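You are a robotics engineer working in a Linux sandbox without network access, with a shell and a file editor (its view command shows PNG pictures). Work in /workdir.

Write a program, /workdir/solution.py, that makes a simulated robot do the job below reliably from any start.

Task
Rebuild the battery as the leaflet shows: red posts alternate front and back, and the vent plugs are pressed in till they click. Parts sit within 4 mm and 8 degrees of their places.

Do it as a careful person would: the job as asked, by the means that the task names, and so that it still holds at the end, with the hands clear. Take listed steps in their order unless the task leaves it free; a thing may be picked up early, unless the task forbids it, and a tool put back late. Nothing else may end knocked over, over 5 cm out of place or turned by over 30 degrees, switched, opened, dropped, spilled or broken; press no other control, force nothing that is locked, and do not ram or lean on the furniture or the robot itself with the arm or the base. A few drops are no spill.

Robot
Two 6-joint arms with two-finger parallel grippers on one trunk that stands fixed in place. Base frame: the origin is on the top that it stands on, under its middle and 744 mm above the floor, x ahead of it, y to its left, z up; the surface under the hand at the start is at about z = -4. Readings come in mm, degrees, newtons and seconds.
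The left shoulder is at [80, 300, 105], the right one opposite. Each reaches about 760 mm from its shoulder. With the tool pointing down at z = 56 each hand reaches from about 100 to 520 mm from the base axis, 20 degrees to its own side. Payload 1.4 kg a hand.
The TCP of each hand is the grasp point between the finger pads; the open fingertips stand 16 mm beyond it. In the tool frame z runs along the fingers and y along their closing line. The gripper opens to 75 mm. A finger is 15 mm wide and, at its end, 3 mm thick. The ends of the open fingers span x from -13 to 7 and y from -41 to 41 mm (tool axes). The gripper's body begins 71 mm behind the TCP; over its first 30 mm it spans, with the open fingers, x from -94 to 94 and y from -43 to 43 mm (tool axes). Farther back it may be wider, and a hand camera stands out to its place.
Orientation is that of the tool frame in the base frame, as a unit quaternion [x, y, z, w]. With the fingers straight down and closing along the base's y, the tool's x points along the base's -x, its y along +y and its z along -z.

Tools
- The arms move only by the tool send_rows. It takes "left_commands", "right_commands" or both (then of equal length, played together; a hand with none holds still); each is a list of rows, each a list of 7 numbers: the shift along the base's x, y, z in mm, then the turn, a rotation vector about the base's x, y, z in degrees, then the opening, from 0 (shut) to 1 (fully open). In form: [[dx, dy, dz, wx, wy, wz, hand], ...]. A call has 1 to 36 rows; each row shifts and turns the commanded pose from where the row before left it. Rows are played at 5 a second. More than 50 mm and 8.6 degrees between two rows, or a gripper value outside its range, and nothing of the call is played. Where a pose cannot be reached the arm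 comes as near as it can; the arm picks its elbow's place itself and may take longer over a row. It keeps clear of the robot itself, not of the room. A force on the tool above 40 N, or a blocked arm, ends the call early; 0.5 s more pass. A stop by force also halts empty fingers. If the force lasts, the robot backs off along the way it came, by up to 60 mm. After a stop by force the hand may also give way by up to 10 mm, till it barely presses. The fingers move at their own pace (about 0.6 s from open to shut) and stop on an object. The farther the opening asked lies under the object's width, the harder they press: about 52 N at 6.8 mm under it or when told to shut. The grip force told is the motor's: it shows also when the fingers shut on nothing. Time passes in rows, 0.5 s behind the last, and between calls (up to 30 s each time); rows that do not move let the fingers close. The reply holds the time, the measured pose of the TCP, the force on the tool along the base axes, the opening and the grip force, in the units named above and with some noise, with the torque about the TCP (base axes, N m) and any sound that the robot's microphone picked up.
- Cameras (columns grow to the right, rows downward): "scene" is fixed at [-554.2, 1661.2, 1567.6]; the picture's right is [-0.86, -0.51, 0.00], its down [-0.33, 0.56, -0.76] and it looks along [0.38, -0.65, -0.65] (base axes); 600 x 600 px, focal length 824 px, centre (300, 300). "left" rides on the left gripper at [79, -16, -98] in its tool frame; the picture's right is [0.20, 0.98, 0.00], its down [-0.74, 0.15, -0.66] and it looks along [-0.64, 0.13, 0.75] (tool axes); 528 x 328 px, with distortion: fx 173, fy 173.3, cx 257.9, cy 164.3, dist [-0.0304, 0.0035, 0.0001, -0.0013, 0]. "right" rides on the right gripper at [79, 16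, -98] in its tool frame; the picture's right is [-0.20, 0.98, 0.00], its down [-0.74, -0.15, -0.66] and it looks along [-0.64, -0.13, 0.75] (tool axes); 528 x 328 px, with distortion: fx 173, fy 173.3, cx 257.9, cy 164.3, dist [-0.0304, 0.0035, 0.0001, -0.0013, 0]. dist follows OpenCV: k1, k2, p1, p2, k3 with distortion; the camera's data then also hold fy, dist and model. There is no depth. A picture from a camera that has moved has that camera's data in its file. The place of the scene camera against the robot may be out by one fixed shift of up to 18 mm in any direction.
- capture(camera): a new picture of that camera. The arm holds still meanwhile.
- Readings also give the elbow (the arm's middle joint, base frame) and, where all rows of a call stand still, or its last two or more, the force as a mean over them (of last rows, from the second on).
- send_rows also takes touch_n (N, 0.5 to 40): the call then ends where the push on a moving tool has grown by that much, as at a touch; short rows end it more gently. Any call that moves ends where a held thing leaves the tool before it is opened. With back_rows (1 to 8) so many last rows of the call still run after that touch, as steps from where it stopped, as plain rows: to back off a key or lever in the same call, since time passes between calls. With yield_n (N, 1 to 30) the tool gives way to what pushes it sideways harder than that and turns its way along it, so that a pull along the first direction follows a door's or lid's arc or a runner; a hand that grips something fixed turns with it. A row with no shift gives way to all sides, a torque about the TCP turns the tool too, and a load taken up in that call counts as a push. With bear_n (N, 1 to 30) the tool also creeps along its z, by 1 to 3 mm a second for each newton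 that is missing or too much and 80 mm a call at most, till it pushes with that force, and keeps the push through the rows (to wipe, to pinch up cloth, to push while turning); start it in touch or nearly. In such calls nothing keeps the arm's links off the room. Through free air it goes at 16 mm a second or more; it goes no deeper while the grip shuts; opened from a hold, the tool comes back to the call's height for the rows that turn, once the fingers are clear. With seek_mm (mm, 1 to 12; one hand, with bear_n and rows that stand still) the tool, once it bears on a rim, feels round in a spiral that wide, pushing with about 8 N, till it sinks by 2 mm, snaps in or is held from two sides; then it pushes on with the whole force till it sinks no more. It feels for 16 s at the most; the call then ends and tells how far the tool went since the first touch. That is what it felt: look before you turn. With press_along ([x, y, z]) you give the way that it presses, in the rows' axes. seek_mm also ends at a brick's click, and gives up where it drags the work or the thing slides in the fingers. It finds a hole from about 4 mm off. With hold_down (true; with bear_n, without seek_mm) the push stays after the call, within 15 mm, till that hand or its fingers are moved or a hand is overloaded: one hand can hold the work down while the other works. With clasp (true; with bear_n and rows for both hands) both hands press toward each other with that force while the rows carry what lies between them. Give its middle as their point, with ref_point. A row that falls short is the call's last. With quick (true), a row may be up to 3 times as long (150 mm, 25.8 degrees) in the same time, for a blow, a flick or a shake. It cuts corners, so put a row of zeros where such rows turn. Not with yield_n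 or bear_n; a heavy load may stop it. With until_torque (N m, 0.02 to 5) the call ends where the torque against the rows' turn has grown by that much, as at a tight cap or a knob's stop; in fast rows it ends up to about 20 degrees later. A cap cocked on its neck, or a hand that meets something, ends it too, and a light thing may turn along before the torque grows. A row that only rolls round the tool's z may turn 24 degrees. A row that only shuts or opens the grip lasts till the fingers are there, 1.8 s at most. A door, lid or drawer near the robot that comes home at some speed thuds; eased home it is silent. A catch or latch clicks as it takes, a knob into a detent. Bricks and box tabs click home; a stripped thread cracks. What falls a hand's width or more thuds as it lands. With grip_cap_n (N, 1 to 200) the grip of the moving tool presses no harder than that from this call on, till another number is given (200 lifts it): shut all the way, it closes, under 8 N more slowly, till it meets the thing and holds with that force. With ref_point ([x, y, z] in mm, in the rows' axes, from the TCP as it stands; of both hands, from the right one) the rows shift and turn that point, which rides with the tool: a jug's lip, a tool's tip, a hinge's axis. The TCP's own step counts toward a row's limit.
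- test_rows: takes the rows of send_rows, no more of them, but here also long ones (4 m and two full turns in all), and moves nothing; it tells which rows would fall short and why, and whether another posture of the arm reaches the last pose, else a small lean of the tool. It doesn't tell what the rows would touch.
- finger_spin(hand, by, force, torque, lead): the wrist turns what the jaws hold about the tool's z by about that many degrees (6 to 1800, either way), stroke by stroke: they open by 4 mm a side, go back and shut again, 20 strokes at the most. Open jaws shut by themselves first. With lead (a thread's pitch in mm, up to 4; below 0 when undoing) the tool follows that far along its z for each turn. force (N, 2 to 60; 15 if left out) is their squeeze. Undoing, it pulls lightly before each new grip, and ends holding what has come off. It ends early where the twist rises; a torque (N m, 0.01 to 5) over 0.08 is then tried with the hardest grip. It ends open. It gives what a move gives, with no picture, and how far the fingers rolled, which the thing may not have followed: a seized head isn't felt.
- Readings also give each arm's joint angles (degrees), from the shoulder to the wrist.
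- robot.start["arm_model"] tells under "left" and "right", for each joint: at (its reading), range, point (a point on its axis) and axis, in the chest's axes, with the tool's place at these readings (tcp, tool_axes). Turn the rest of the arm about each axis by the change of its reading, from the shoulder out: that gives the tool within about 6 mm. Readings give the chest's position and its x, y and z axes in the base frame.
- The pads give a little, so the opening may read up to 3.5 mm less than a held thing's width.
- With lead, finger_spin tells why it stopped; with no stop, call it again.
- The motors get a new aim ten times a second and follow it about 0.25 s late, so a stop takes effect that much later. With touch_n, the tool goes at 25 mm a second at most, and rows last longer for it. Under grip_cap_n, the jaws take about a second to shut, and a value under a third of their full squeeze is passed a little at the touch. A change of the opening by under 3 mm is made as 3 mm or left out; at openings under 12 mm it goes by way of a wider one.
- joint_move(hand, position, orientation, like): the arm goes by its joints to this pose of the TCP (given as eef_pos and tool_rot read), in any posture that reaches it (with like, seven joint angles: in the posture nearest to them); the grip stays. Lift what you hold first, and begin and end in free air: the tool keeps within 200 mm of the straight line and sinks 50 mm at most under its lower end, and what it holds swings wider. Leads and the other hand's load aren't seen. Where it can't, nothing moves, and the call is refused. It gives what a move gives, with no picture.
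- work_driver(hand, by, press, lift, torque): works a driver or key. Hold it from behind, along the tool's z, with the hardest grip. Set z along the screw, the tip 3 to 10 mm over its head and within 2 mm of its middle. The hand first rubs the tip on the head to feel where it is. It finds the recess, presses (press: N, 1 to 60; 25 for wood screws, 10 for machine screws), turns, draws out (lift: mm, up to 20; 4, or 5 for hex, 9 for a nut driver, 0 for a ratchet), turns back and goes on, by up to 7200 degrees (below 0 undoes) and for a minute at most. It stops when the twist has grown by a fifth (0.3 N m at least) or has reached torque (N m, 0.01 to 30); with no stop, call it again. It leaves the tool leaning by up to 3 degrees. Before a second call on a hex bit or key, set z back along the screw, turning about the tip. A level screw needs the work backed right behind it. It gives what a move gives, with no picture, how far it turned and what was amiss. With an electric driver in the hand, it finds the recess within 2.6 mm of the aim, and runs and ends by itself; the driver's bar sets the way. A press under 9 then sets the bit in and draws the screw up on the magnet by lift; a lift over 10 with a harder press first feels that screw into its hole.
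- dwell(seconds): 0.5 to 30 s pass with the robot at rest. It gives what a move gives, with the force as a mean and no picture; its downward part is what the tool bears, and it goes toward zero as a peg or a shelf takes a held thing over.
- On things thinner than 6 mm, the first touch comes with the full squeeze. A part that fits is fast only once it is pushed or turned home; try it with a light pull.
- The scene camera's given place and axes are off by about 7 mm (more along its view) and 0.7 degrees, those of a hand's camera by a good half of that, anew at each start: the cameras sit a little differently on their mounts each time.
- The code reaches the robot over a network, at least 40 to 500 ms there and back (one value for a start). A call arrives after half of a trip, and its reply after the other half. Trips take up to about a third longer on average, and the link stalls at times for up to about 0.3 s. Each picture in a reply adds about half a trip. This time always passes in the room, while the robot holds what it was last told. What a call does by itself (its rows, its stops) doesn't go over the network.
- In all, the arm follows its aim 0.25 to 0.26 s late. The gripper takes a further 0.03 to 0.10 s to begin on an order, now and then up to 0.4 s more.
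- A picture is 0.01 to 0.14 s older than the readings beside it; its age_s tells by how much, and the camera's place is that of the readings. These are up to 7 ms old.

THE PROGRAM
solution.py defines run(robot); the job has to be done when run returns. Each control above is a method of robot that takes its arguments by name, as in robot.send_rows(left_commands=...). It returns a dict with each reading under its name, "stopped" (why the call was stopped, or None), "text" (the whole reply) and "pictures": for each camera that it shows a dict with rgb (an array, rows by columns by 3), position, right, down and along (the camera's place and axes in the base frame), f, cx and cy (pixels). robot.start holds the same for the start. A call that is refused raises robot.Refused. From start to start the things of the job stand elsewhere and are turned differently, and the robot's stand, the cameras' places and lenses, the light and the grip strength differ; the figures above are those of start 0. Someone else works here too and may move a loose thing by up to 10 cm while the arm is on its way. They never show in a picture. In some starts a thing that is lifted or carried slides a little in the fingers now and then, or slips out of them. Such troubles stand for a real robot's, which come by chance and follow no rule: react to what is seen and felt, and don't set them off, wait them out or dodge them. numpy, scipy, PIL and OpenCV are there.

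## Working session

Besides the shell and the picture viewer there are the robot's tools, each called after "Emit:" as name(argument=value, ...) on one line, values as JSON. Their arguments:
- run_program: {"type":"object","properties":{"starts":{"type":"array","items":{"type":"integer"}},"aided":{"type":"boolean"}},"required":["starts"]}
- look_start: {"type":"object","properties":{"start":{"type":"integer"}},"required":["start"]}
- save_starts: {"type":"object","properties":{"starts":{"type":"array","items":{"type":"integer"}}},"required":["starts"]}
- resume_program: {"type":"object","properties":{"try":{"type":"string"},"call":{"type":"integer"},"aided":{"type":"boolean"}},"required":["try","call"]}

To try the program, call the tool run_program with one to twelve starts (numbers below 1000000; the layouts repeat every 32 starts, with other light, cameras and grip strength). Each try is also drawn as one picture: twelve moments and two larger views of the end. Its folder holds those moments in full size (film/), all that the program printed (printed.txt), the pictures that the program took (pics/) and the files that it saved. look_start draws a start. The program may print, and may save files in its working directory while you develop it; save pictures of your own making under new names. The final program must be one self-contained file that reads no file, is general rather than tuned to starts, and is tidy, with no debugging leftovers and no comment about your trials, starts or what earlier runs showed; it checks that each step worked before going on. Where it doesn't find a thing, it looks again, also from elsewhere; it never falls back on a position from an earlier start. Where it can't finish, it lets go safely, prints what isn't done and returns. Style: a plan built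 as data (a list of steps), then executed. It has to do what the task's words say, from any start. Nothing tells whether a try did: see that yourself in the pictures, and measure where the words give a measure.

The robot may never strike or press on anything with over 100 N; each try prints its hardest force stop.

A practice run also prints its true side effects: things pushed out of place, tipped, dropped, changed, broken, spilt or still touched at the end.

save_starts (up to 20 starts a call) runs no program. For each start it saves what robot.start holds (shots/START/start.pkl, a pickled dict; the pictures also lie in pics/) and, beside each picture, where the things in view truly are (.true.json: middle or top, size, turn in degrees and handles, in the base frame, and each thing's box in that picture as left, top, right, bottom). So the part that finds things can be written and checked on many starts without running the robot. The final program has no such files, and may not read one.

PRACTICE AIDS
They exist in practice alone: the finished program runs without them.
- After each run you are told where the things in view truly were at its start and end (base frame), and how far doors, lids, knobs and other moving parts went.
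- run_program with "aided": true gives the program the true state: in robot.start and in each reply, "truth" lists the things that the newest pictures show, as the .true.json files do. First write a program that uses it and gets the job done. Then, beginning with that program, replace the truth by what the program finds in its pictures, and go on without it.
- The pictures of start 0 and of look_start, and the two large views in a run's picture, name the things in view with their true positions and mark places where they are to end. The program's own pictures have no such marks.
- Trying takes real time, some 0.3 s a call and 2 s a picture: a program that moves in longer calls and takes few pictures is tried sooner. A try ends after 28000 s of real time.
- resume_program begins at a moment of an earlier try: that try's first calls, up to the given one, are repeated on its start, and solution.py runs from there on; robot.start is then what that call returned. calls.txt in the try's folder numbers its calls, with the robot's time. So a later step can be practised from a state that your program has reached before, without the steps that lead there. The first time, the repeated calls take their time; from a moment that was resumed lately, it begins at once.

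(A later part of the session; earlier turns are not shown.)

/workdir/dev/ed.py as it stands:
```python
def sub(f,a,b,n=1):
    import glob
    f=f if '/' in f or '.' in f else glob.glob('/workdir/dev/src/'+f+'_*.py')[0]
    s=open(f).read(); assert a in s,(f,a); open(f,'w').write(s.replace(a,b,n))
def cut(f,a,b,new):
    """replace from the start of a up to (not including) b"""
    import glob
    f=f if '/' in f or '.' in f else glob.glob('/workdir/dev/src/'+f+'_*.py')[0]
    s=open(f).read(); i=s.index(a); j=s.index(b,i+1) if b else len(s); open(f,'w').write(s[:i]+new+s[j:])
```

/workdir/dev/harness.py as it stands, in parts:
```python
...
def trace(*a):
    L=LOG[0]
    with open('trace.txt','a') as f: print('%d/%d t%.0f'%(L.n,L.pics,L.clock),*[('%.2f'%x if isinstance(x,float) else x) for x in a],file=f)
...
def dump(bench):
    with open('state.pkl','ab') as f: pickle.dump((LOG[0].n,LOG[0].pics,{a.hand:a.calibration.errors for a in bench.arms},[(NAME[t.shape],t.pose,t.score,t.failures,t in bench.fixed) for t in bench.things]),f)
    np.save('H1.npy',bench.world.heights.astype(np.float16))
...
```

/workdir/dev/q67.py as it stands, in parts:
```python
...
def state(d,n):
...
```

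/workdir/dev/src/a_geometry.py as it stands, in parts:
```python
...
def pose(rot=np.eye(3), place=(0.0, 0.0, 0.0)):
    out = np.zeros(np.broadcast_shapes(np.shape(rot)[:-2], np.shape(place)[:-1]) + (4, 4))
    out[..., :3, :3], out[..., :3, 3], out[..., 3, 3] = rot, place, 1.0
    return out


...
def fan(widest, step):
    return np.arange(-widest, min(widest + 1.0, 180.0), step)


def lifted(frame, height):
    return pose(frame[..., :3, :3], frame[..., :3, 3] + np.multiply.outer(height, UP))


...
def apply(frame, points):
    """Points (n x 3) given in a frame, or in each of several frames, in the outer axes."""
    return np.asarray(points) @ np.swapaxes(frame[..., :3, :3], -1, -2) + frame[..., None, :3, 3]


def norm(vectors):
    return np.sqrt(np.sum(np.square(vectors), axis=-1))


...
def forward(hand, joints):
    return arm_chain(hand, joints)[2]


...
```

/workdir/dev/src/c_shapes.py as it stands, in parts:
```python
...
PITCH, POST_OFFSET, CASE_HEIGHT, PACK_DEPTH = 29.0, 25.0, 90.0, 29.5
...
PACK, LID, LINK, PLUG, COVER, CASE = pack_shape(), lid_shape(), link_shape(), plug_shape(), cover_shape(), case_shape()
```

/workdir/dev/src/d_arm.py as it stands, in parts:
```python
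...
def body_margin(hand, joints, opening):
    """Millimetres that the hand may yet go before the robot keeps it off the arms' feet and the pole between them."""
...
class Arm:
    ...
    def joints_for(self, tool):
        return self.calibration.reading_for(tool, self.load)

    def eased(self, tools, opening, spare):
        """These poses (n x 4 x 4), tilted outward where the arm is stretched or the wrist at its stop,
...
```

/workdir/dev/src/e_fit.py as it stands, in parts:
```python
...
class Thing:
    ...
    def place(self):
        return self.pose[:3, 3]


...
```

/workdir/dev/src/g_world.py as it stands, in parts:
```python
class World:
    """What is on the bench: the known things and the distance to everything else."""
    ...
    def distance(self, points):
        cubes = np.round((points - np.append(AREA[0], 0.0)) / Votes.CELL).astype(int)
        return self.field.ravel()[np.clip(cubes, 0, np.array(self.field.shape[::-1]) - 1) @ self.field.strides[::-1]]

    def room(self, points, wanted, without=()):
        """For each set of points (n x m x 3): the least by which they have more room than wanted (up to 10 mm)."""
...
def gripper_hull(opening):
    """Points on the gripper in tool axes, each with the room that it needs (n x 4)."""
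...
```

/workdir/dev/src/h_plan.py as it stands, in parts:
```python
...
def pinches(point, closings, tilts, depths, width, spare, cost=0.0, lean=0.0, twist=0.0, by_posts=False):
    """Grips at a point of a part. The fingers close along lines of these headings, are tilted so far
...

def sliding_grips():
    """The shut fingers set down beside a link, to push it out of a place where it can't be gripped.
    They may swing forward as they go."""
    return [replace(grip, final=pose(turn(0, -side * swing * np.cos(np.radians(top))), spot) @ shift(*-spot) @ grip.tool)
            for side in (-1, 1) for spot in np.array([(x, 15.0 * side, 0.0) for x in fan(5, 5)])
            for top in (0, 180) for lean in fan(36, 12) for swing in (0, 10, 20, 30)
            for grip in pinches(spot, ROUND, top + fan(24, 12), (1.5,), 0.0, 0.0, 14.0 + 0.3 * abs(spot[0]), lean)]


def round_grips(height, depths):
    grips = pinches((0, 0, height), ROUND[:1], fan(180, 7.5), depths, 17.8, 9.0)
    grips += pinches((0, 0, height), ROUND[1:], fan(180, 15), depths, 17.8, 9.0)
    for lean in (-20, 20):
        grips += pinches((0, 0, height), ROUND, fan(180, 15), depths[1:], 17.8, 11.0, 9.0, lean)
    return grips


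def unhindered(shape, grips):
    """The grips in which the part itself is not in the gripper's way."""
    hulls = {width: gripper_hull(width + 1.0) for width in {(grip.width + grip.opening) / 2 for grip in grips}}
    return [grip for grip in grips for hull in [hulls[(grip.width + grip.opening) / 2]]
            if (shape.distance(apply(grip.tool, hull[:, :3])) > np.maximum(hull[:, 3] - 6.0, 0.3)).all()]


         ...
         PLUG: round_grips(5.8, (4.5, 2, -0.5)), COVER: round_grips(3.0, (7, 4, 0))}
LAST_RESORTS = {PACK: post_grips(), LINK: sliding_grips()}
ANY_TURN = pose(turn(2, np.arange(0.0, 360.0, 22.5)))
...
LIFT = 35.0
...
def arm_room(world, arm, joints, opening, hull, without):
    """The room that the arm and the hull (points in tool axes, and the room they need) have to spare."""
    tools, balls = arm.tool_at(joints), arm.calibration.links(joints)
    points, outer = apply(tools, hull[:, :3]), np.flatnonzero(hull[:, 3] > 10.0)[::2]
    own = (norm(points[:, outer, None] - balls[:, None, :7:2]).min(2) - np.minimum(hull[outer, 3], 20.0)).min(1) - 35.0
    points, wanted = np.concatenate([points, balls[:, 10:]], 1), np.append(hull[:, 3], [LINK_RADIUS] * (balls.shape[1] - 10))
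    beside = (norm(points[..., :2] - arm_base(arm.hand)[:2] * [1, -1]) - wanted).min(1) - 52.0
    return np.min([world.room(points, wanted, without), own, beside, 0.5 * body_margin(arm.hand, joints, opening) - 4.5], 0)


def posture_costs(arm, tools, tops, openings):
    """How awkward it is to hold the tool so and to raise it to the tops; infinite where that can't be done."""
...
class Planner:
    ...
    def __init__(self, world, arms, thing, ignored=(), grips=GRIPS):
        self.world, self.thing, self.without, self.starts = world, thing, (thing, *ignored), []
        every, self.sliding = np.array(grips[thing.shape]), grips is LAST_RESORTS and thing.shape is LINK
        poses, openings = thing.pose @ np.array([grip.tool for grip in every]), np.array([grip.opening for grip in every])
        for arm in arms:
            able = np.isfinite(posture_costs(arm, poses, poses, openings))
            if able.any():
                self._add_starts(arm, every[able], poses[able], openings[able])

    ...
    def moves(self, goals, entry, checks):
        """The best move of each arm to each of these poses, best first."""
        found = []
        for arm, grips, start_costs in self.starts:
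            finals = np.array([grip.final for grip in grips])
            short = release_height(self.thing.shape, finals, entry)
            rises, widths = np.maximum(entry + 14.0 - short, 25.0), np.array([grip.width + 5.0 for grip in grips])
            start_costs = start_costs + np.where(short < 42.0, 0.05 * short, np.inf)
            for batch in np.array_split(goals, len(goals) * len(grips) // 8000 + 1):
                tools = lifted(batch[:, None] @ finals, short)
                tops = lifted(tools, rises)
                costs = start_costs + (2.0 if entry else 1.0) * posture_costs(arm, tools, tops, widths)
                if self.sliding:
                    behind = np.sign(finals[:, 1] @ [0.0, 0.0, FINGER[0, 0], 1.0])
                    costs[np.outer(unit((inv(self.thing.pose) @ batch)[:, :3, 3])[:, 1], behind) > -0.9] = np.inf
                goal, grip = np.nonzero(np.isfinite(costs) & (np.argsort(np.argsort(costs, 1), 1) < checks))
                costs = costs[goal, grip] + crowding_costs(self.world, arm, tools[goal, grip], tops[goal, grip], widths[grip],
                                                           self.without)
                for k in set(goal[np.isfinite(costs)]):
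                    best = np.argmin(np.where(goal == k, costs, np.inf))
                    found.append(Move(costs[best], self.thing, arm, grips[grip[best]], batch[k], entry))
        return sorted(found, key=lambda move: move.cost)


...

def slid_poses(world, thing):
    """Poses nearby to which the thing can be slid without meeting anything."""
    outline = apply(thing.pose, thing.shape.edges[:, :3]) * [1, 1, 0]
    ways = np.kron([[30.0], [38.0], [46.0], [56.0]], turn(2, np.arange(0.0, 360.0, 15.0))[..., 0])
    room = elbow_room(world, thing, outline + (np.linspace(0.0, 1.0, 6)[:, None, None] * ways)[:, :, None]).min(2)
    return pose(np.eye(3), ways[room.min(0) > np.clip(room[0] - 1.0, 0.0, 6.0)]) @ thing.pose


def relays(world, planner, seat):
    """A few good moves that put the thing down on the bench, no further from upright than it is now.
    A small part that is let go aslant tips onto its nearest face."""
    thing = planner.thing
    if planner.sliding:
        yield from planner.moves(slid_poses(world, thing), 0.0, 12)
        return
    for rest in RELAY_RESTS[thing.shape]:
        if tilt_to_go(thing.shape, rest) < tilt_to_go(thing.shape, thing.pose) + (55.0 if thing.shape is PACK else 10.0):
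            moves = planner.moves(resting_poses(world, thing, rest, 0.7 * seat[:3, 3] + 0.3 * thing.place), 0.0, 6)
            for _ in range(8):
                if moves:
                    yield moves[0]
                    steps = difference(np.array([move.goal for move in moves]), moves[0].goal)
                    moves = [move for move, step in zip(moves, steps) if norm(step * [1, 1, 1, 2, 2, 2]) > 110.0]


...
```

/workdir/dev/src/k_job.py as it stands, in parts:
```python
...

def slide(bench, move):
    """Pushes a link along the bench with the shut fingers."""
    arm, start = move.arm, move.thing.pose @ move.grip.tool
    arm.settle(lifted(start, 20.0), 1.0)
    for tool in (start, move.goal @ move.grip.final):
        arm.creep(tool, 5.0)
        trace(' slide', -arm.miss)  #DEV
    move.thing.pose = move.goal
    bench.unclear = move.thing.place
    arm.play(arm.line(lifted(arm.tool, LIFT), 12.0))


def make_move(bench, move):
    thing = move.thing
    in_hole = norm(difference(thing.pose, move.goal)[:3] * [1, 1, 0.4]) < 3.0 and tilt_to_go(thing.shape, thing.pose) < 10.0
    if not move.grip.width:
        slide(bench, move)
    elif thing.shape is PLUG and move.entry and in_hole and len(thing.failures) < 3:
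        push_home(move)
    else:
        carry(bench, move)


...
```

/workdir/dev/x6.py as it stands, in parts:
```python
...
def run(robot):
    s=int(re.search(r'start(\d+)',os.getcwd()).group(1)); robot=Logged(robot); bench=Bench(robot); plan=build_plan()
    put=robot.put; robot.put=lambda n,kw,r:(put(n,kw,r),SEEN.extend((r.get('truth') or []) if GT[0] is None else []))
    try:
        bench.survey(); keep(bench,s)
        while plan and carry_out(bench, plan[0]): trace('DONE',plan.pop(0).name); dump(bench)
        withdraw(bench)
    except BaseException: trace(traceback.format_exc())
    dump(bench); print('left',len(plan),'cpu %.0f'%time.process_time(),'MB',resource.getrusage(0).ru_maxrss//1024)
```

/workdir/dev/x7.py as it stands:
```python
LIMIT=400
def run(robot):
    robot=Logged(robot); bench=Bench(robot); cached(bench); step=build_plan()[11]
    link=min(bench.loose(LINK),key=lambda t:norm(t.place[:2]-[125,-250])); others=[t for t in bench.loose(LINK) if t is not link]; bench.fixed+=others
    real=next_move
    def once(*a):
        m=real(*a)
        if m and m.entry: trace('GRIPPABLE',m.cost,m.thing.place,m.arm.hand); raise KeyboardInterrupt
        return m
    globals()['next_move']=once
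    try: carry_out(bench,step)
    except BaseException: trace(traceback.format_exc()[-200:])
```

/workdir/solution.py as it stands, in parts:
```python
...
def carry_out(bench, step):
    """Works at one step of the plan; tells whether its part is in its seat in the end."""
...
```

```bash
cd /workdir/dev; cp -r src old/src13; python3 - <<'E'
from ed import *
cut('h','def sliding_grips','def round_grips','''def cornered_link_grips():
    """Grips by a ring that are both askew and leaning, for a link that lies close to something tall."""
    return [grip for side in (-1, 1) for top in (0, 180) for lean in (-17, -12, 12, 17) for skew in fan(40, 10)
            for grip in pinches((side * PITCH / 2, 0, 0), [90 + skew], top + fan(40, 10), (1.0 - abs(lean) / 12,), 16.0, 7.0,
                                9.0 + abs(skew) / 20, lean, np.clip(skew, -18, 18) - skew)]


''')
sub('h','LINK: sliding_grips()','LINK: unhindered(LINK, cornered_link_grips())')
cut('h','                if self.sliding:','                goal, grip = np.nonzero','')
sub('h','every, self.sliding = np.array(grips[thing.shape]), grips is LAST_RESORTS and thing.shape is LINK','every = np.array(grips[thing.shape])')
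cut('h','def slid_poses','def relays','')
cut('h','    if planner.sliding:','    for rest in RELAY','')
sub('h','0.5 * body_margin(arm.hand, joints, opening) - 4.5','0.35 * body_margin(arm.hand, joints, opening) - 3.5')
cut('k','def slide(','def make_move','')
sub('k','''    if not move.grip.width:
        slide(bench, move)
    elif thing.shape is PLUG''','''    if thing.shape is PLUG''')
E
time python3 q67.py | awk '/^\[/{n=0} n++<21'; sed -n '/^def link_shape/,/^def /p' src/c_shapes.py
```

```text
[ 124.52 -249.63    5.3 ] [-0.25  0.97  0.  ]
direct [('left', 2, np.float64(47.96138945348274))]
left 39.2 [ 120.93 -235.47    5.69] z [-0.14 -0.31 -0.94] x [-0.6   0.78 -0.17]
left 43.5 [ 120.95 -235.43    5.67] z [-0.18 -0.4  -0.9 ] x [-0.33  0.88 -0.33]
left 44.0 [ 128.19 -263.48    5.67] z [-0.03 -0.44 -0.9 ] x [-0.62  0.72 -0.33]
left 44.9 [ 128.22 -263.48    5.67] z [-0.11 -0.43 -0.9 ] x [-0.48  0.81 -0.33]
left 45.2 [ 120.92 -235.42    5.67] z [-0.11 -0.43 -0.9 ] x [-0.48  0.81 -0.33]
left 45.9 [ 120.98 -235.44    5.67] z [-0.25 -0.36 -0.9 ] x [-0.17  0.93 -0.33]
left 45.9 [ 120.89 -235.41    5.67] z [-0.03 -0.44 -0.9 ] x [-0.62  0.72 -0.33]
left 50.0 [ 128.17 -263.66    5.3 ] z [ 0.03 -0.39 -0.92] x [-0.59  0.73 -0.33]
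move 39.7 [ 150.  -140.     5.5] [ 120.93 -235.47    5.69] [-0.14 -0.31 -0.94] [-0.6   0.78 -0.17] onward 4.5
move 39.7 [130.  -60.    5.5] [ 120.93 -235.47    5.69] [-0.14 -0.31 -0.94] [-0.6   0.78 -0.17] onward 3.4
move 39.7 [130.  -60.    5.5] [ 120.93 -235.47    5.69] [-0.14 -0.31 -0.94] [-0.6   0.78 -0.17] onward 3.0
move 40.7 [130.  -60.    5.5] [ 120.93 -235.47    5.69] [-0.14 -0.31 -0.94] [-0.6   0.78 -0.17] onward 3.1
move 44.6 [ 370.  -120.     5.5] [ 120.95 -235.43    5.67] [-0.18 -0.4  -0.9 ] [-0.33  0.88 -0.33] onward 5.4
move 48.4 [ 370.  -120.     5.5] [ 120.89 -235.41    5.67] [-0.03 -0.44 -0.9 ] [-0.62  0.72 -0.33] onward 2.8
[ 125.48 -249.87    4.85] [ 0.25 -0.97 -0.  ]
direct [('left', 1, np.float64(47.14909654644829))]
left 36.2 [ 121.9  -235.7     5.24] z [-0.14 -0.31 -0.94] x [-0.6   0.78 -0.17]
left 47.5 [ 121.84 -235.83    4.85] z [-0.1  -0.38 -0.92] x [-0.3   0.89 -0.33]
left 49.5 [ 129.13 -263.9     4.85] z [ 0.03 -0.39 -0.92] x [-0.59  0.73 -0.33]
left 49.5 [ 121.84 -235.83    4.85] z [-0.04 -0.39 -0.92] x [-0.46  0.83 -0.33]
left 51.4 [ 129.13 -263.9     4.85] z [-0.04 -0.39 -0.92] x [-0.46  0.83 -0.33]
move 36.7 [130.  -60.    5.5] [ 121.9  -235.7     5.24] [-0.14 -0.31 -0.94] [-0.6   0.78 -0.17] onward 1.4
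move 36.7 [ 150.  -140.     5.5] [ 121.9  -235.7     5.24] [-0.14 -0.31 -0.94] [-0.6   0.78 -0.17] onward 1.5
move 36.7 [ 150.  -140.     5.5] [ 121.9  -235.7     5.24] [-0.14 -0.31 -0.94] [-0.6   0.78 -0.17] onward 3.4
move 37.8 [130.  -60.    5.5] [ 121.9  -235.7     5.24] [-0.14 -0.31 -0.94] [-0.6   0.78 -0.17] onward 1.4
move 74.9 [ 270.  -120.     5.5] [ 121.84 -235.83    4.85] [-0.04 -0.39 -0.92] [-0.46  0.83 -0.33] onward 3.5
def link_shape():
    shape = Shape(2.5)
    shape.box((-9.0, -5.7, -5.2), (9.0, 5.7, 5.2), GREY, edges=False)
    for side in (-1.0, 1.0):
        shape.round(side * PITCH / 2, 0.0, -5.5, 5.5, 8.0, GREY)
        for face in (-1.0, 1.0):
            shape.line((-9.0, 5.7 * side, 5.2 * face), (9.0, 5.7 * side, 5.2 * face), face * UP, (0, side, 0), GREY)
            shape.circle(np.array([side * PITCH / 2, 0.0, 5.5 * face]), 5.35, GREY, face * UP, hole=True)
    return shape.finish()


def plug_shape():
real	0m6.397s
user	0m6.115s
sys	0m0.186s
```

```bash
cd /workdir/dev; cat > q70.py <<'E'
from q67 import *
for d,n in (('/workdir/runs/030_start39',433),('/workdir/runs/027_start7',0)):
  arms,th,fixed,W=state(d,n); t=min([t for t in th if t.shape is LINK],key=lambda t:norm(t.place[:2]-[125,-250]))
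  if n==0: th[:]=[t for t in th if t.shape is not PACK]
  for arm in arms:
    gs=LAST_RESORTS[LINK]; T=t.pose@np.array([g.tool for g in gs]); op=gs[0].opening; pc=posture_costs(arm,T,T,op); T=T[np.isfinite(pc)]; pc=pc[np.isfinite(pc)]
    tops=arm.eased(lifted(T,LIFT),op,1.6); pt=posture_costs(arm,T,tops,op)
    j=arm.joints_for(T); hull=gripper_hull(op); pts=apply(T,hull[:,:3]); W0=World([],W.heights)
    fl=4*(pts[...,2]-hull[:,3]).min(1); hd=W.distance(pts)-hull[:,3]; hp=pts[np.arange(len(T)),hd.argmin(1)]
    out=np.column_stack([arm_room(W,arm,j,op,hull,[t]),arm_room(W,arm,arm.joints_for(tops),op,hull,[t]),W.room(pts,hull[:,3],[t]),fl,hd.min(1),hp,body_margin(arm.hand,j,op),pc,pt,T[:,1,3],T[:,:3,2],T[:,:3,0]])
    print(arm.hand,'room top world floor heights at(3) body pc pt y z x',(forward(arm.hand,j[0])-T[0])[:3,3]); np.set_printoptions(precision=1); print(out[np.argsort(-out[:,0])[:9]])
E
python3 q70.py
```

```text
left room top world floor heights at(3) body pc pt y z x [ 3.02  8.55 -0.51]
[[  -4.4    0.4   -1.2   -1.2    5.5  106.  -235.7   17.5   -2.6    3.     2.8 -231.2   -0.1   -0.3   -0.9   -0.6    0.8   -0.2]
 [  -5.5   -1.1   -5.5   -5.5    6.2  106.5 -230.5    7.6   -5.1    2.1    4.8 -230.4   -0.2   -0.4   -0.9   -0.2    0.9   -0.3]
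 [  -5.5    2.1   -5.5   -5.5   11.2  112.3 -258.3   20.7   -3.7    2.6    3.5 -257.5   -0.1   -0.4   -0.9   -0.5    0.8   -0.3]
 [  -5.6    2.7   -5.5   -5.5   11.2  111.6 -261.1   20.7   -3.1    1.5    2.2 -257.4   -0.    -0.4   -0.9   -0.6    0.7   -0.3]
 [  -5.8   -0.8   -5.5   -5.5    5.5  106.  -229.5   16.    -6.6    1.2    1.6 -229.8   -0.2   -0.4   -0.9   -0.3    0.9   -0.3]
 [  -6.1   -0.4   -5.5   -5.5    5.5  105.2 -232.2   16.    -7.4    1.1    1.1 -229.5   -0.1   -0.4   -0.9   -0.5    0.8   -0.3]
 [  -6.2    0.2   -5.5   -5.5    5.5  104.9 -234.9   16.    -7.6    1.1    1.1 -229.3   -0.    -0.4   -0.9   -0.6    0.7   -0.3]
 [  -6.5   -4.2   -2.4   -2.4   10.7  109.3 -259.7   25.8   -8.6    2.4    3.3 -258.2    0.    -0.4   -0.9   -0.6    0.7   -0.3]
 [  -7.    -2.3   -2.4   -2.4   11.2  111.1 -259.    19.2   -9.9    4.5    4.3 -258.2   -0.    -0.4   -0.9   -0.5    0.8   -0.3]]
right room top world floor heights at(3) body pc pt y z x [-3.4 -2.9 -6.7]
[[  -8.6  -25.    -8.6   -8.6   -6.6  228.2 -328.6    9.7   17.3    3.1    3.3 -266.2   -0.5    0.2   -0.8   -0.5    0.7    0.5]
 [  -9.3   -1.9    3.1    3.1    8.6  107.7 -221.6   18.8  -16.5    2.     2.  -235.3   -0.3   -0.    -1.     0.1   -1.    -0. ]
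 [  -9.6  -20.    -9.6   -8.6   -9.6  224.7 -338.6    6.3   10.9    3.3    3.5 -267.5   -0.5    0.3   -0.8   -0.4    0.8    0.5]
 [  -9.8   -2.1    3.1    3.1    5.5  105.5 -224.1   18.8  -18.1    2.     2.  -234.5   -0.3   -0.1   -1.     0.3   -1.    -0. ]
 [ -10.2   -2.1   -1.4    3.1    5.2  102.3 -222.1   23.8  -19.2    2.1    2.1 -233.8   -0.3   -0.1   -1.     0.4   -0.9   -0. ]
 [ -10.4   -4.3   -0.9   -0.9    3.2  103.4 -217.2   20.3  -19.7    1.8    2.1 -232.1   -0.2   -0.2   -0.9    0.3   -0.9    0.2]
 [ -10.5    0.1   -4.8   -4.8   10.7  112.3 -232.1   20.8  -20.     2.5    2.6 -258.4   -0.2   -0.4   -0.9    0.2   -0.9    0.3]
 [ -10.8   -3.6   -0.9   -0.9    1.2  100.4 -220.5   20.3  -20.8    1.9    2.1 -231.6   -0.2   -0.3   -0.9    0.5   -0.9    0.2]
 [ -11.2   -2.8   -0.9   -0.9    1.2   98.1 -224.3   20.3  -22.     2.     2.1 -231.2   -0.1   -0.3   -0.9    0.6   -0.8    0.2]]
left room top world floor heights at(3) body pc pt y z x [1.9 8.8 4.7]
[[  -3.6    0.3   -3.    -3.     5.5  106.9 -236.    17.1   -0.4    3.9    3.7 -231.4   -0.1   -0.3   -0.9   -0.6    0.8   -0.2]
 [  -6.2   -3.6   -4.2   -4.2    8.2  111.5 -262.3   18.7   -7.7    2.7    4.3 -258.4    0.    -0.4   -0.9   -0.6    0.7   -0.3]
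 [  -6.5   -1.6   -4.2   -4.2    8.2  112.1 -259.2   18.7   -8.5    5.6    5.3 -258.4   -0.    -0.4   -0.9   -0.5    0.8   -0.3]
 [  -6.6   -1.7   -4.2   -4.2    2.2  105.8 -228.3   18.7   -8.8    1.1    1.7 -230.5   -0.1   -0.4   -0.9   -0.3    0.9   -0.3]
 [  -7.    -0.8   -4.2   -4.2    2.2  104.8 -231.2   18.7   -9.9    0.9    1.1 -230.3   -0.    -0.4   -0.9   -0.5    0.8   -0.3]
 [  -7.1   -0.1   -4.2   -4.2    2.2  104.2 -234.2   18.7  -10.4    0.9    1.  -230.3    0.    -0.4   -0.9   -0.6    0.7   -0.3]
 [  -7.3   -1.1   -7.3   -7.3    5.5  109.2 -232.3   17.4   -1.6    2.4    3.1 -230.6   -0.2   -0.4   -0.9   -0.2    0.9   -0.3]
 [  -7.4   -0.9   -7.3   -7.3    5.5  108.8 -234.6   17.4   -3.2    1.3    1.7 -230.1   -0.2   -0.4   -0.9   -0.3    0.9   -0.3]
 [  -7.4    2.1   -7.3   -7.3   11.2  113.2 -258.5   20.2   -2.1    2.9    4.4 -257.8   -0.1   -0.4   -0.9   -0.5    0.8   -0.3]]
right room top world floor heights at(3) body pc pt y z x [-7.7  5.8 -3. ]
[[  -7.3  -25.    -7.3   -7.3   -4.6  228.6 -329.1   11.2   15.6    3.1    3.2 -267.1   -0.5    0.2   -0.8   -0.5    0.7    0.5]
 [  -8.9   -1.8    1.3    1.3    5.5  108.7 -221.8   18.4  -15.5    2.     2.  -235.5   -0.3   -0.    -1.     0.1   -1.     0. ]
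 [  -9.5   -2.     1.3    1.3    2.5  106.5 -224.3   18.4  -17.     2.1    2.1 -234.8   -0.3   -0.1   -1.     0.3   -1.    -0. ]
 [ -10.    -4.2   -2.7   -2.7    2.5  105.4 -223.2   15.7  -18.6    1.8    2.2 -232.4   -0.2   -0.2   -0.9    0.3   -0.9    0.2]
 [ -10.4  -25.   -10.4  -10.4   -4.6  221.1 -336.8   12.7   16.9    3.1    3.3 -266.5   -0.5    0.2   -0.8   -0.5    0.7    0.5]
 [ -10.4  -22.   -10.4  -10.4   -9.6  225.6 -338.9    5.9   10.5    3.4    3.4 -267.8   -0.5    0.3   -0.8   -0.4    0.8    0.5]
 [ -10.4   -3.6   -2.7   -2.7   -0.4  103.4 -226.2   15.7  -19.7    1.9    2.1 -231.8   -0.2   -0.3   -0.9    0.5   -0.9    0.2]
 [ -10.5    0.4   -6.6   -6.6   10.7  113.3 -232.4   20.3  -20.     2.6    2.7 -258.7   -0.2   -0.4   -0.9    0.2   -0.9    0.3]
 [ -10.8   -2.7   -2.7   -2.7   -0.8  102.8 -222.    18.5  -20.9    2.1    2.1 -231.4   -0.1   -0.3   -0.9    0.6   -0.8    0.2]]
```

```bash
cd /workdir/dev; ls ../runs/*/tests.pkl; grep -l "tests.pkl" q*.py; cat $(grep -l "tests.pkl" q*.py | sort -V | tail -2 | head -1)
```

```text
../runs/016_start16/tests.pkl
../runs/016_start3/tests.pkl
../runs/017_start16/tests.pkl
../runs/024_start16/tests.pkl
../runs/024_start3/tests.pkl
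../runs/036_start7/tests.pkl
q19.py
q21.py
q25.py
q26.py
q36.py
q37.py
q69.py
exec(open('/workdir/dev/dl.py').read())
from scipy.optimize import least_squares
np.set_printoptions(precision=0)
OK=[];BAD=[];R=[]
for d in ('024_start16','024_start3'):
    for h,p,w,t in pickle.load(open('/workdir/runs/%s/tests.pkl'%d,'rb')):
        m=re.search(r'\(row (\d+): ([^;)]*); short by ([\d.]+) mm',t); k=int(m.group(1)) if m else 37
        if 'REFUSED' in t or k<7: continue
        mir=np.array([1,1,1,1,1,1]) if h=='left' else np.array([-1,1,1,1,-1,-1]); p=p*mir
        OK+=[np.append(q,w) for q in p[5:k-1]]
        if m and 'body' in m.group(2):
            st=norm(np.diff(forward('left',p[k-2:k])[:,:3,3],axis=0))[0]; R.append(float(m.group(3))/st)
            BAD.append(np.append(p[k-1]+(p[k-2]-p[k-1])*max(R[-1]-3.5/st,0),w))
OK,BAD=map(np.array,(OK,BAD)); print(np.percentile(R,[1,10,50,90,99])*100)
def gb(Q): return forward('left',Q[:,:6]),Q[:,6]/2,link_balls('left',Q[:,:6])[:,8:]
def seg(P,a,b):
    u=b-a; t=np.clip((P-a)@u/(u@u+1e-9),0,1); return norm(P-a-t[...,None]*u)
def box(P,lo,hi): e=np.maximum(lo-P,P-hi); return norm(np.maximum(e,0))+np.minimum(e.max(-1),0)
G0=np.array([[0,2,8,8,1],[-80,14,-62,15,1],[0,14,-62,12,1],[-75,35,-80,16,0],[-10,35,-80,16,0],[-82,10,-98,20,0],[-44,0,-140,36,0],[86,-16,-110,27,0],[60,0,-120,22,0]],float)
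NB=18
def model(x,TW,full=False):
    T,w,L=TW; G=G0.copy(); G[:,:4]+=x[NB:].reshape(-1,4); G=np.vstack([G,G[:6]*[1,-1,1,1,-1]])
    P=apply(T,G[:,:3])+(w[:,None]*G[:,4])[...,None]*T[:,None,:3,1]; P=np.concatenate([P,L],1); r=np.append(G[:,3],[x[17]]*L.shape[1]); M=P.copy(); M[...,1]=abs(M[...,1])-300; M[...,0]-=60
    C=np.stack([norm(P[...,:2]-[x[0],0]),P[...,2]],-1); E=np.stack([norm(M[...,:2]),M[...,2]],-1)
    D=[box(C,[-9,-99],[x[1],x[2]])-x[4], seg(P,np.array([x[5],0,x[3]]),np.array([x[6],0,500]))-x[7], box(M,[-x[8],-x[10],-99],[x[9],x[10],x[11]])-x[12],box(E,[-9,-99],[x[13],x[15]])-x[16]]
    D=np.stack(D,-1)-r[:,None]
    return D if full else D.min((1,2))
x0=np.array([0,40,40,60,10, 0,-150,25, 36,36,100,20,10, 35,0,70,15,35]+[0]*G0[:,:4].size,float)
A,B=gb(OK),gb(BAD)
x=x0.copy()
for it in range(3):
    k=model(x,A)<6; As=tuple(a[k] for a in A)
    f=lambda x:np.concatenate([np.minimum(model(x,As),0),model(x,B),(x-x0)*.2])
    x=least_squares(f,x,loss='soft_l1',f_scale=3,max_nfev=15).x
a,b=model(x,A),model(x,B); print(x[:NB],'\n',G0[:,:4]+x[NB:].reshape(-1,4),'\nok',np.percentile(a,[0,.1,.5,1]),'bad',np.percentile(b,[1,10,50,90,95,99,100]))
D=model(x,B,True).reshape(len(b),-1); print(np.bincount(D.argmin(1),minlength=D.shape[1]).reshape(-1,4).T)
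for j in range(4): print(j,np.percentile(b[D.argmin(1)%4==j],[1,10,50,90,99]))
for i in np.argsort(-b)[:5]: print(round(b[i]),BAD[i],B[0][i,:3,3],divmod(D[i].argmin(),4))
```

```bash
cd /workdir/dev; python3 - <<'E'
from ed import *
sub('h','''    return np.min([world.room(points, wanted, without), own, beside, 0.35 * body_margin(arm.hand, joints, opening) - 3.5], 0)''','''    body = np.interp(body_margin(arm.hand, joints, opening), [-100.0, -22.0, 0.0, 29.0], [-50.0, -world.SQUEEZE, -4.5, 10.0])
    return np.min([world.room(points, wanted, without), own, beside, body], 0)''')
cut('h','    return [grip for side in (-1, 1) for top in (0, 180) for lean in (-17','def round_grips','''    return [grip for side in (-1, 1) for top in (0, 180) for lean in (-17, -12, 12, 17) for skew in fan(40, 10)
            for grip in pinches((side * PITCH / 2, 0, 0), [90 + skew], top + fan(40, 10), (0, -1.5), 16.0, 7.0,
                                9.0 + abs(skew) / 20, lean, np.clip(skew, -18, 18) - skew)]


''')
E
python3 q67.py | awk '/^\[/{n=0} n++<18'
cp x6.py x7.py; python3 - <<'E'
from ed import *
sub('./x7.py',"        while plan and carry_out(bench, plan[0]): trace('DONE',plan.pop(0).name); dump(bench)\n","""        real=next_move
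        def once(w,arms,things,*a):
            m=real(w,arms,[min(things,key=lambda t:norm(t.place[:2]-[100,-170]))],*a)
            if m and m.thing.shape is LINK and norm(m.thing.place[:2]-[125,-250])>60: trace('MISHAP FREE',m.cost,m.thing.place,m.arm.hand); raise KeyboardInterrupt
            return m
        globals()['next_move']=once
        carry_out(bench,plan[0]); dump(bench); carry_out(bench,plan[11])
""")
sub('./x7.py','traceback.format_exc()','traceback.format_exc()[-150:]'); sub('./x7.py','1500','450')
E
cat src/*.py harness.py x7.py > ../solution.py
```

```text
[ 124.52 -249.63    5.3 ] [-0.25  0.97  0.  ]
direct [('left', 2, np.float64(43.49928702434302))]
left 41.2 [ 120.87 -235.59    5.3 ] z [-0.14 -0.31 -0.94] x [-0.6   0.78 -0.17]
left 41.7 [ 128.22 -263.      6.65] z [-0.03 -0.44 -0.9 ] x [-0.62  0.72 -0.33]
left 41.8 [ 121.14 -234.99    6.65] z [-0.18 -0.4  -0.9 ] x [-0.33  0.88 -0.33]
left 42.3 [ 121.08 -235.13    6.71] z [-0.14 -0.31 -0.94] x [-0.6   0.78 -0.17]
left 42.4 [ 121.03 -234.96    6.65] z [-0.11 -0.43 -0.9 ] x [-0.48  0.81 -0.33]
left 42.9 [ 128.33 -263.02    6.65] z [-0.11 -0.43 -0.9 ] x [-0.48  0.81 -0.33]
left 43.0 [ 120.69 -234.96    6.65] z [ 0.12 -0.42 -0.9 ] x [-0.82  0.46 -0.33]
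left 43.0 [ 120.92 -234.94    6.65] z [-0.03 -0.44 -0.9 ] x [-0.62  0.72 -0.33]
right 48.3 [ 120.87 -235.59    5.3 ] z [-0.29 -0.02 -0.96] x [ 0.08 -1.   -0.  ]
right 48.6 [ 120.87 -235.59    5.3 ] z [-0.28 -0.07 -0.96] x [ 0.25 -0.97 -0.  ]
right 48.9 [ 121.31 -235.56    6.73] z [-0.29 -0.02 -0.96] x [ 0.08 -1.   -0.  ]
right 49.1 [ 120.87 -235.59    5.3 ] z [-0.23 -0.24 -0.94] x [ 0.3  -0.94  0.17]
right 49.3 [ 121.3  -235.48    6.73] z [-0.28 -0.07 -0.96] x [ 0.25 -0.97 -0.  ]
right 49.7 [ 121.23 -235.23    6.71] z [-0.23 -0.24 -0.94] x [ 0.3  -0.94  0.17]
right 49.8 [ 120.87 -235.59    5.3 ] z [-0.27 -0.12 -0.96] x [ 0.42 -0.91 -0.  ]
right 50.5 [ 120.87 -235.59    5.3 ] z [-0.19 -0.28 -0.94] x [ 0.46 -0.87  0.17]
[ 125.48 -249.87    4.85] [ 0.25 -0.97 -0.  ]
direct [('left', 1, np.float64(47.14909654644829)), ('right', 1, np.float64(51.2566747471061))]
left 40.0 [ 122.11 -235.23    6.19] z [-0.18 -0.4  -0.9 ] x [-0.33  0.88 -0.33]
left 40.6 [ 122.   -235.19    6.19] z [-0.11 -0.43 -0.9 ] x [-0.48  0.81 -0.33]
left 41.0 [ 122.05 -235.37    6.26] z [-0.14 -0.31 -0.94] x [-0.6   0.78 -0.17]
left 41.1 [ 122.21 -235.29    6.19] z [-0.25 -0.36 -0.9 ] x [-0.17  0.93 -0.33]
left 41.1 [ 121.84 -235.83    4.85] z [-0.14 -0.31 -0.94] x [-0.6   0.78 -0.17]
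left 41.3 [ 129.17 -263.24    6.19] z [-0.03 -0.44 -0.9 ] x [-0.62  0.72 -0.33]
left 41.3 [ 121.89 -235.17    6.19] z [-0.03 -0.44 -0.9 ] x [-0.62  0.72 -0.33]
left 41.8 [ 121.66 -235.2     6.19] z [ 0.12 -0.42 -0.9 ] x [-0.82  0.46 -0.33]
right 47.7 [ 121.84 -235.83    4.85] z [-0.29 -0.02 -0.96] x [ 0.08 -1.    0.  ]
right 48.1 [ 121.84 -235.83    4.85] z [-0.28 -0.07 -0.96] x [ 0.25 -0.97 -0.  ]
right 48.4 [ 122.27 -235.8     6.28] z [-0.29 -0.02 -0.96] x [ 0.08 -1.    0.  ]
right 48.5 [ 121.84 -235.83    4.85] z [-0.24 -0.24 -0.94] x [ 0.3  -0.94  0.17]
right 48.7 [ 122.26 -235.72    6.28] z [-0.28 -0.07 -0.96] x [ 0.25 -0.97 -0.  ]
right 49.1 [ 122.19 -235.47    6.26] z [-0.24 -0.24 -0.94] x [ 0.3  -0.94  0.17]
right 49.9 [ 121.84 -235.83    4.85] z [-0.19 -0.28 -0.94] x [ 0.46 -0.87  0.17]
right 50.5 [ 122.12 -235.41    6.26] z [-0.19 -0.28 -0.94] x [ 0.46 -0.87  0.17]
```

Emit:
run_program(starts=[7,39,71,103,135,167], aided=true)

```text
start 7: the program ran to its end; ended at 293 s after 166 calls; force stops 0; side effects: none; picture: runs/037_start7/film.png
truly, at the start (base frame, mm): lead plate pack middle [73.0, -136.0, 52.0], turned -99.0 degrees; lead plate pack middle [478.0, -48.0, 18.0], turned 178.0 degrees; lead plate pack middle [404.0, -135.0, 52.0], turned 97.0 degrees; lead plate pack middle [314.0, 63.0, 60.0], turned -41.0 degrees; lead plate pack middle [407.0, 19.0, 60.0], turned 92.0 degrees; lead plate pack middle [383.0, -320.0, 52.0], turned -171.0 degrees; battery lid middle [457.0, -576.0, 21.0], turned 0.0 degrees; lead link middle [126.0, -251.0, 3.0], turned 105.0 degrees; lead link middle [405.0, -229.0, 3.0], turned 158.0 degrees; lead link middle [277.0, -481.0, 9.0], turned 92.0 degrees; lead link middle [141.0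, -402.0, 3.0], turned 99.0 degrees; lead link middle [510.0, -494.0, 3.0], turned -155.0 degrees; plus terminal cover middle [379.0, -654.0, 14.0], turned -162.0 degrees; vent plug middle [292.0, -361.0, 10.0], turned -48.0 degrees; vent plug middle [310.0, -468.0, 16.0], turned 91.0 degrees; vent plug middle [310.0, -508.0, 16.0], turned 91.0 degrees
truly, at the end (base frame, mm): lead plate pack middle [276.0, -176.0, 58.0], turned -90.0 degrees; lead plate pack middle [478.0, -48.0, 18.0], turned 178.0 degrees; lead plate pack middle [404.0, -135.0, 52.0], turned 97.0 degrees; lead plate pack middle [314.0, 63.0, 60.0], turned -41.0 degrees; lead plate pack middle [407.0, 19.0, 60.0], turned 92.0 degrees; lead plate pack middle [383.0, -320.0, 52.0], turned -171.0 degrees; battery lid middle [457.0, -576.0, 21.0], turned 0.0 degrees; lead link middle [149.0, -139.0, 3.0], turned 0.0 degrees; lead link middle [405.0, -229.0, 3.0], turned 158.0 degrees; lead link middle [277.0, -481.0, 9.0], turned 92.0 degrees; lead link middle [141.0, -402.0, 3.0], turned 99.0 degrees; lead link middle [510.0, -494.0, 3.0], turned -155.0 degrees; plus terminal cover middle [379.0, -654.0, 14.0], turned -162.0 degrees; vent plug middle [310.0, -468.0, 16.0], turned 91.0 degrees; vent plug middle [310.0, -508.0, 16.0], turned 91.0 degrees; vent plug middle [311.0, -548.0, 16.0], turned 91.0 degrees
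link of cells 5 and 6: the arm fell short
left 19 cpu 105 MB 383

start 39: the program ran to its end; ended at 240 s after 167 calls; force stops 0; side effects: none; picture: runs/037_start39/film.png
truly, at the start (base frame, mm): lead plate pack middle [73.0, -136.0, 49.0], turned -99.0 degrees; lead plate pack middle [478.0, -48.0, 15.0], turned 178.0 degrees; lead plate pack middle [404.0, -135.0, 49.0], turned 97.0 degrees; lead plate pack middle [314.0, 63.0, 57.0], turned -41.0 degrees; lead plate pack middle [407.0, 19.0, 57.0], turned 92.0 degrees; lead plate pack middle [383.0, -320.0, 49.0], turned -171.0 degrees; battery lid middle [457.0, -576.0, 18.0], turned 0.0 degrees; lead link middle [126.0, -251.0, -1.0], turned 105.0 degrees; lead link middle [405.0, -229.0, -1.0], turned 158.0 degrees; lead link middle [277.0, -481.0, 5.0], turned 92.0 degrees; lead link middle [141.0, -402.0, -1.0], turned 99.0 degrees; lead link middle [510.0, -494.0, -1.0], turned -155.0 degrees; plus terminal cover middle [379.0, -654.0, 11.0], turned -162.0 degrees; vent plug middle [292.0, -361.0, 7.0], turned -48.0 degrees; vent plug middle [310.0, -468.0, 12.0], turned 91.0 degrees; vent plug middle [310.0, -508.0, 12.0], turned 91.0 degrees
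truly, at the end (base frame, mm): lead plate pack middle [273.0, -177.0, 55.0], turned -88.0 degrees; lead plate pack middle [478.0, -48.0, 15.0], turned 178.0 degrees; lead plate pack middle [404.0, -135.0, 49.0], turned 97.0 degrees; lead plate pack middle [314.0, 63.0, 57.0], turned -41.0 degrees; lead plate pack middle [407.0, 19.0, 57.0], turned 92.0 degrees; lead plate pack middle [383.0, -320.0, 49.0], turned -171.0 degrees; battery lid middle [457.0, -576.0, 18.0], turned 0.0 degrees; lead link middle [150.0, -135.0, -1.0], turned 0.0 degrees; lead link middle [405.0, -229.0, -1.0], turned 158.0 degrees; lead link middle [277.0, -481.0, 5.0], turned 92.0 degrees; lead link middle [141.0, -402.0, -1.0], turned 99.0 degrees; lead link middle [510.0, -494.0, -1.0], turned -155.0 degrees; plus terminal cover middle [379.0, -654.0, 11.0], turned -162.0 degrees; vent plug middle [310.0, -468.0, 12.0], turned 91.0 degrees; vent plug middle [310.0, -508.0, 12.0], turned 91.0 degrees; vent plug middle [311.0, -548.0, 12.0], turned 91.0 degrees
link of cells 5 and 6: the arm fell short
left 19 cpu 109 MB 379

start 71: the program ran to its end; ended at 251 s after 169 calls; force stops 0; side effects: none; picture: runs/037_start71/film.png
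truly, at the start (base frame, mm): lead plate pack middle [73.0, -136.0, 51.0], turned -99.0 degrees; lead plate pack middle [478.0, -48.0, 17.0], turned 178.0 degrees; lead plate pack middle [404.0, -135.0, 51.0], turned 97.0 degrees; lead plate pack middle [314.0, 63.0, 59.0], turned -41.0 degrees; lead plate pack middle [407.0, 19.0, 59.0], turned 92.0 degrees; lead plate pack middle [383.0, -320.0, 51.0], turned -171.0 degrees; battery lid middle [457.0, -576.0, 20.0], turned 0.0 degrees; lead link middle [126.0, -251.0, 1.0], turned 105.0 degrees; lead link middle [405.0, -229.0, 1.0], turned 158.0 degrees; lead link middle [277.0, -481.0, 7.0], turned 92.0 degrees; lead link middle [141.0, -402.0, 1.0], turned 99.0 degrees; lead link middle [510.0, -494.0, 1.0], turned -155.0 degrees; plus terminal cover middle [379.0, -654.0, 13.0], turned -162.0 degrees; vent plug middle [292.0, -361.0, 9.0], turned -48.0 degrees; vent plug middle [310.0, -468.0, 14.0], turned 91.0 degrees; vent plug middle [310.0, -508.0, 14.0], turned 91.0 degrees
truly, at the end (base frame, mm): lead plate pack middle [276.0, -176.0, 57.0], turned -89.0 degrees; lead plate pack middle [478.0, -48.0, 17.0], turned 178.0 degrees; lead plate pack middle [404.0, -135.0, 51.0], turned 97.0 degrees; lead plate pack middle [314.0, 63.0, 59.0], turned -41.0 degrees; lead plate pack middle [407.0, 19.0, 59.0], turned 92.0 degrees; lead plate pack middle [383.0, -320.0, 51.0], turned -171.0 degrees; battery lid middle [457.0, -576.0, 20.0], turned 0.0 degrees; lead link middle [148.0, -136.0, 1.0], turned 0.0 degrees; lead link middle [405.0, -229.0, 1.0], turned 158.0 degrees; lead link middle [277.0, -481.0, 7.0], turned 92.0 degrees; lead link middle [141.0, -402.0, 1.0], turned 99.0 degrees; lead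 link middle [510.0, -494.0, 1.0], turned -155.0 degrees; plus terminal cover middle [379.0, -654.0, 13.0], turned -162.0 degrees; vent plug middle [310.0, -468.0, 14.0], turned 91.0 degrees; vent plug middle [310.0, -508.0, 14.0], turned 91.0 degrees; vent plug middle [311.0, -548.0, 14.0], turned 91.0 degrees
link of cells 5 and 6: the arm fell short
left 19 cpu 112 MB 368

start 103: the program ran to its end; ended at 238 s after 169 calls; force stops 0; side effects: none; picture: runs/037_start103/film.png
truly, at the start (base frame, mm): lead plate pack middle [73.0, -136.0, 51.0], turned -99.0 degrees; lead plate pack middle [478.0, -48.0, 17.0], turned 178.0 degrees; lead plate pack middle [404.0, -135.0, 51.0], turned 97.0 degrees; lead plate pack middle [314.0, 63.0, 59.0], turned -41.0 degrees; lead plate pack middle [407.0, 19.0, 59.0], turned 92.0 degrees; lead plate pack middle [383.0, -320.0, 51.0], turned -171.0 degrees; battery lid middle [457.0, -576.0, 20.0], turned 0.0 degrees; lead link middle [126.0, -251.0, 1.0], turned 105.0 degrees; lead link middle [405.0, -229.0, 1.0], turned 158.0 degrees; lead link middle [277.0, -481.0, 7.0], turned 92.0 degrees; lead link middle [141.0, -402.0, 1.0], turned 99.0 degrees; lead link middle [510.0, -494.0, 1.0], turned -155.0 degrees; plus terminal cover middle [379.0, -654.0, 13.0], turned -162.0 degrees; vent plug middle [292.0, -361.0, 9.0], turned -48.0 degrees; vent plug middle [310.0, -468.0, 14.0], turned 91.0 degrees; vent plug middle [310.0, -508.0, 14.0], turned 91.0 degrees
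truly, at the end (base frame, mm): lead plate pack middle [273.0, -177.0, 57.0], turned -89.0 degrees; lead plate pack middle [478.0, -48.0, 17.0], turned 178.0 degrees; lead plate pack middle [404.0, -135.0, 51.0], turned 97.0 degrees; lead plate pack middle [314.0, 63.0, 59.0], turned -41.0 degrees; lead plate pack middle [407.0, 19.0, 59.0], turned 92.0 degrees; lead plate pack middle [383.0, -320.0, 51.0], turned -171.0 degrees; battery lid middle [457.0, -576.0, 20.0], turned 0.0 degrees; lead link middle [130.0, -121.0, 1.0], turned 180.0 degrees; lead link middle [405.0, -229.0, 1.0], turned 158.0 degrees; lead link middle [277.0, -481.0, 7.0], turned 92.0 degrees; lead link middle [141.0, -402.0, 1.0], turned 99.0 degrees; lead link middle [510.0, -494.0, 1.0], turned -155.0 degrees; plus terminal cover middle [379.0, -654.0, 13.0], turned -162.0 degrees; vent plug middle [310.0, -468.0, 14.0], turned 91.0 degrees; vent plug middle [310.0, -508.0, 14.0], turned 91.0 degrees; vent plug middle [311.0, -548.0, 14.0], turned 91.0 degrees
link of cells 5 and 6: the arm fell short
left 19 cpu 118 MB 372

start 135: the program ran to its end; ended at 192 s after 132 calls; force stops 0; side effects: none; picture: runs/037_start135/film.png
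truly, at the start (base frame, mm): lead plate pack middle [73.0, -136.0, 52.0], turned -99.0 degrees; lead plate pack middle [478.0, -48.0, 18.0], turned 178.0 degrees; lead plate pack middle [404.0, -135.0, 52.0], turned 97.0 degrees; lead plate pack middle [314.0, 63.0, 60.0], turned -41.0 degrees; lead plate pack middle [407.0, 19.0, 60.0], turned 92.0 degrees; lead plate pack middle [383.0, -320.0, 52.0], turned -171.0 degrees; battery lid middle [457.0, -576.0, 21.0], turned 0.0 degrees; lead link middle [126.0, -251.0, 2.0], turned 105.0 degrees; lead link middle [405.0, -229.0, 2.0], turned 158.0 degrees; lead link middle [277.0, -481.0, 8.0], turned 92.0 degrees; lead link middle [141.0, -402.0, 2.0], turned 99.0 degrees; lead link middle [510.0, -494.0, 2.0], turned -155.0 degrees; plus terminal cover middle [379.0, -654.0, 14.0], turned -162.0 degrees; vent plug middle [292.0, -361.0, 10.0], turned -48.0 degrees; vent plug middle [310.0, -468.0, 15.0], turned 91.0 degrees; vent plug middle [310.0, -508.0, 15.0], turned 91.0 degrees
truly, at the end (base frame, mm): lead plate pack middle [274.0, -177.0, 58.0], turned -89.0 degrees; lead plate pack middle [478.0, -48.0, 18.0], turned 178.0 degrees; lead plate pack middle [404.0, -135.0, 52.0], turned 97.0 degrees; lead plate pack middle [314.0, 63.0, 60.0], turned -41.0 degrees; lead plate pack middle [407.0, 19.0, 60.0], turned 92.0 degrees; lead plate pack middle [383.0, -320.0, 52.0], turned -171.0 degrees; battery lid middle [457.0, -576.0, 21.0], turned 0.0 degrees; lead link middle [150.0, -137.0, 2.0], turned 1.0 degrees; lead link middle [405.0, -229.0, 2.0], turned 158.0 degrees; lead link middle [277.0, -481.0, 8.0], turned 92.0 degrees; lead link middle [141.0, -402.0, 2.0], turned 99.0 degrees;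 lead link middle [510.0, -494.0, 2.0], turned -155.0 degrees; plus terminal cover middle [379.0, -654.0, 14.0], turned -162.0 degrees; vent plug middle [310.0, -468.0, 15.0], turned 91.0 degrees; vent plug middle [310.0, -508.0, 15.0], turned 91.0 degrees; vent plug middle [311.0, -548.0, 15.0], turned 91.0 degrees
left 19 cpu 106 MB 387

start 167: the program ran to its end; ended at 312 s after 167 calls; force stops 0; side effects: none; picture: runs/037_start167/film.png
truly, at the start (base frame, mm): lead plate pack middle [73.0, -136.0, 52.0], turned -99.0 degrees; lead plate pack middle [478.0, -48.0, 18.0], turned 178.0 degrees; lead plate pack middle [404.0, -135.0, 52.0], turned 97.0 degrees; lead plate pack middle [314.0, 63.0, 60.0], turned -41.0 degrees; lead plate pack middle [407.0, 19.0, 60.0], turned 92.0 degrees; lead plate pack middle [383.0, -320.0, 52.0], turned -171.0 degrees; battery lid middle [457.0, -576.0, 21.0], turned 0.0 degrees; lead link middle [126.0, -251.0, 2.0], turned 105.0 degrees; lead link middle [405.0, -229.0, 2.0], turned 158.0 degrees; lead link middle [277.0, -481.0, 8.0], turned 92.0 degrees; lead link middle [141.0, -402.0, 2.0], turned 99.0 degrees; lead link middle [510.0, -494.0, 2.0], turned -155.0 degrees; plus terminal cover middle [379.0, -654.0, 14.0], turned -162.0 degrees; vent plug middle [292.0, -361.0, 10.0], turned -48.0 degrees; vent plug middle [310.0, -468.0, 15.0], turned 91.0 degrees; vent plug middle [310.0, -508.0, 15.0], turned 91.0 degrees
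truly, at the end (base frame, mm): lead plate pack middle [275.0, -176.0, 58.0], turned -88.0 degrees; lead plate pack middle [478.0, -48.0, 18.0], turned 178.0 degrees; lead plate pack middle [404.0, -135.0, 52.0], turned 97.0 degrees; lead plate pack middle [314.0, 63.0, 60.0], turned -41.0 degrees; lead plate pack middle [407.0, 19.0, 60.0], turned 92.0 degrees; lead plate pack middle [383.0, -320.0, 52.0], turned -171.0 degrees; battery lid middle [457.0, -576.0, 21.0], turned 0.0 degrees; lead link middle [148.0, -138.0, 2.0], turned 0.0 degrees; lead link middle [405.0, -229.0, 2.0], turned 158.0 degrees; lead link middle [277.0, -481.0, 8.0], turned 92.0 degrees; lead link middle [141.0, -402.0, 2.0], turned 99.0 degrees; lead link middle [510.0, -494.0, 2.0], turned -155.0 degrees; plus terminal cover middle [379.0, -654.0, 14.0], turned -162.0 degrees; vent plug middle [310.0, -468.0, 15.0], turned 91.0 degrees; vent plug middle [310.0, -508.0, 15.0], turned 91.0 degrees; vent plug middle [311.0, -548.0, 15.0], turned 91.0 degrees
link of cells 5 and 6: the arm fell short
left 19 cpu 108 MB 382
```

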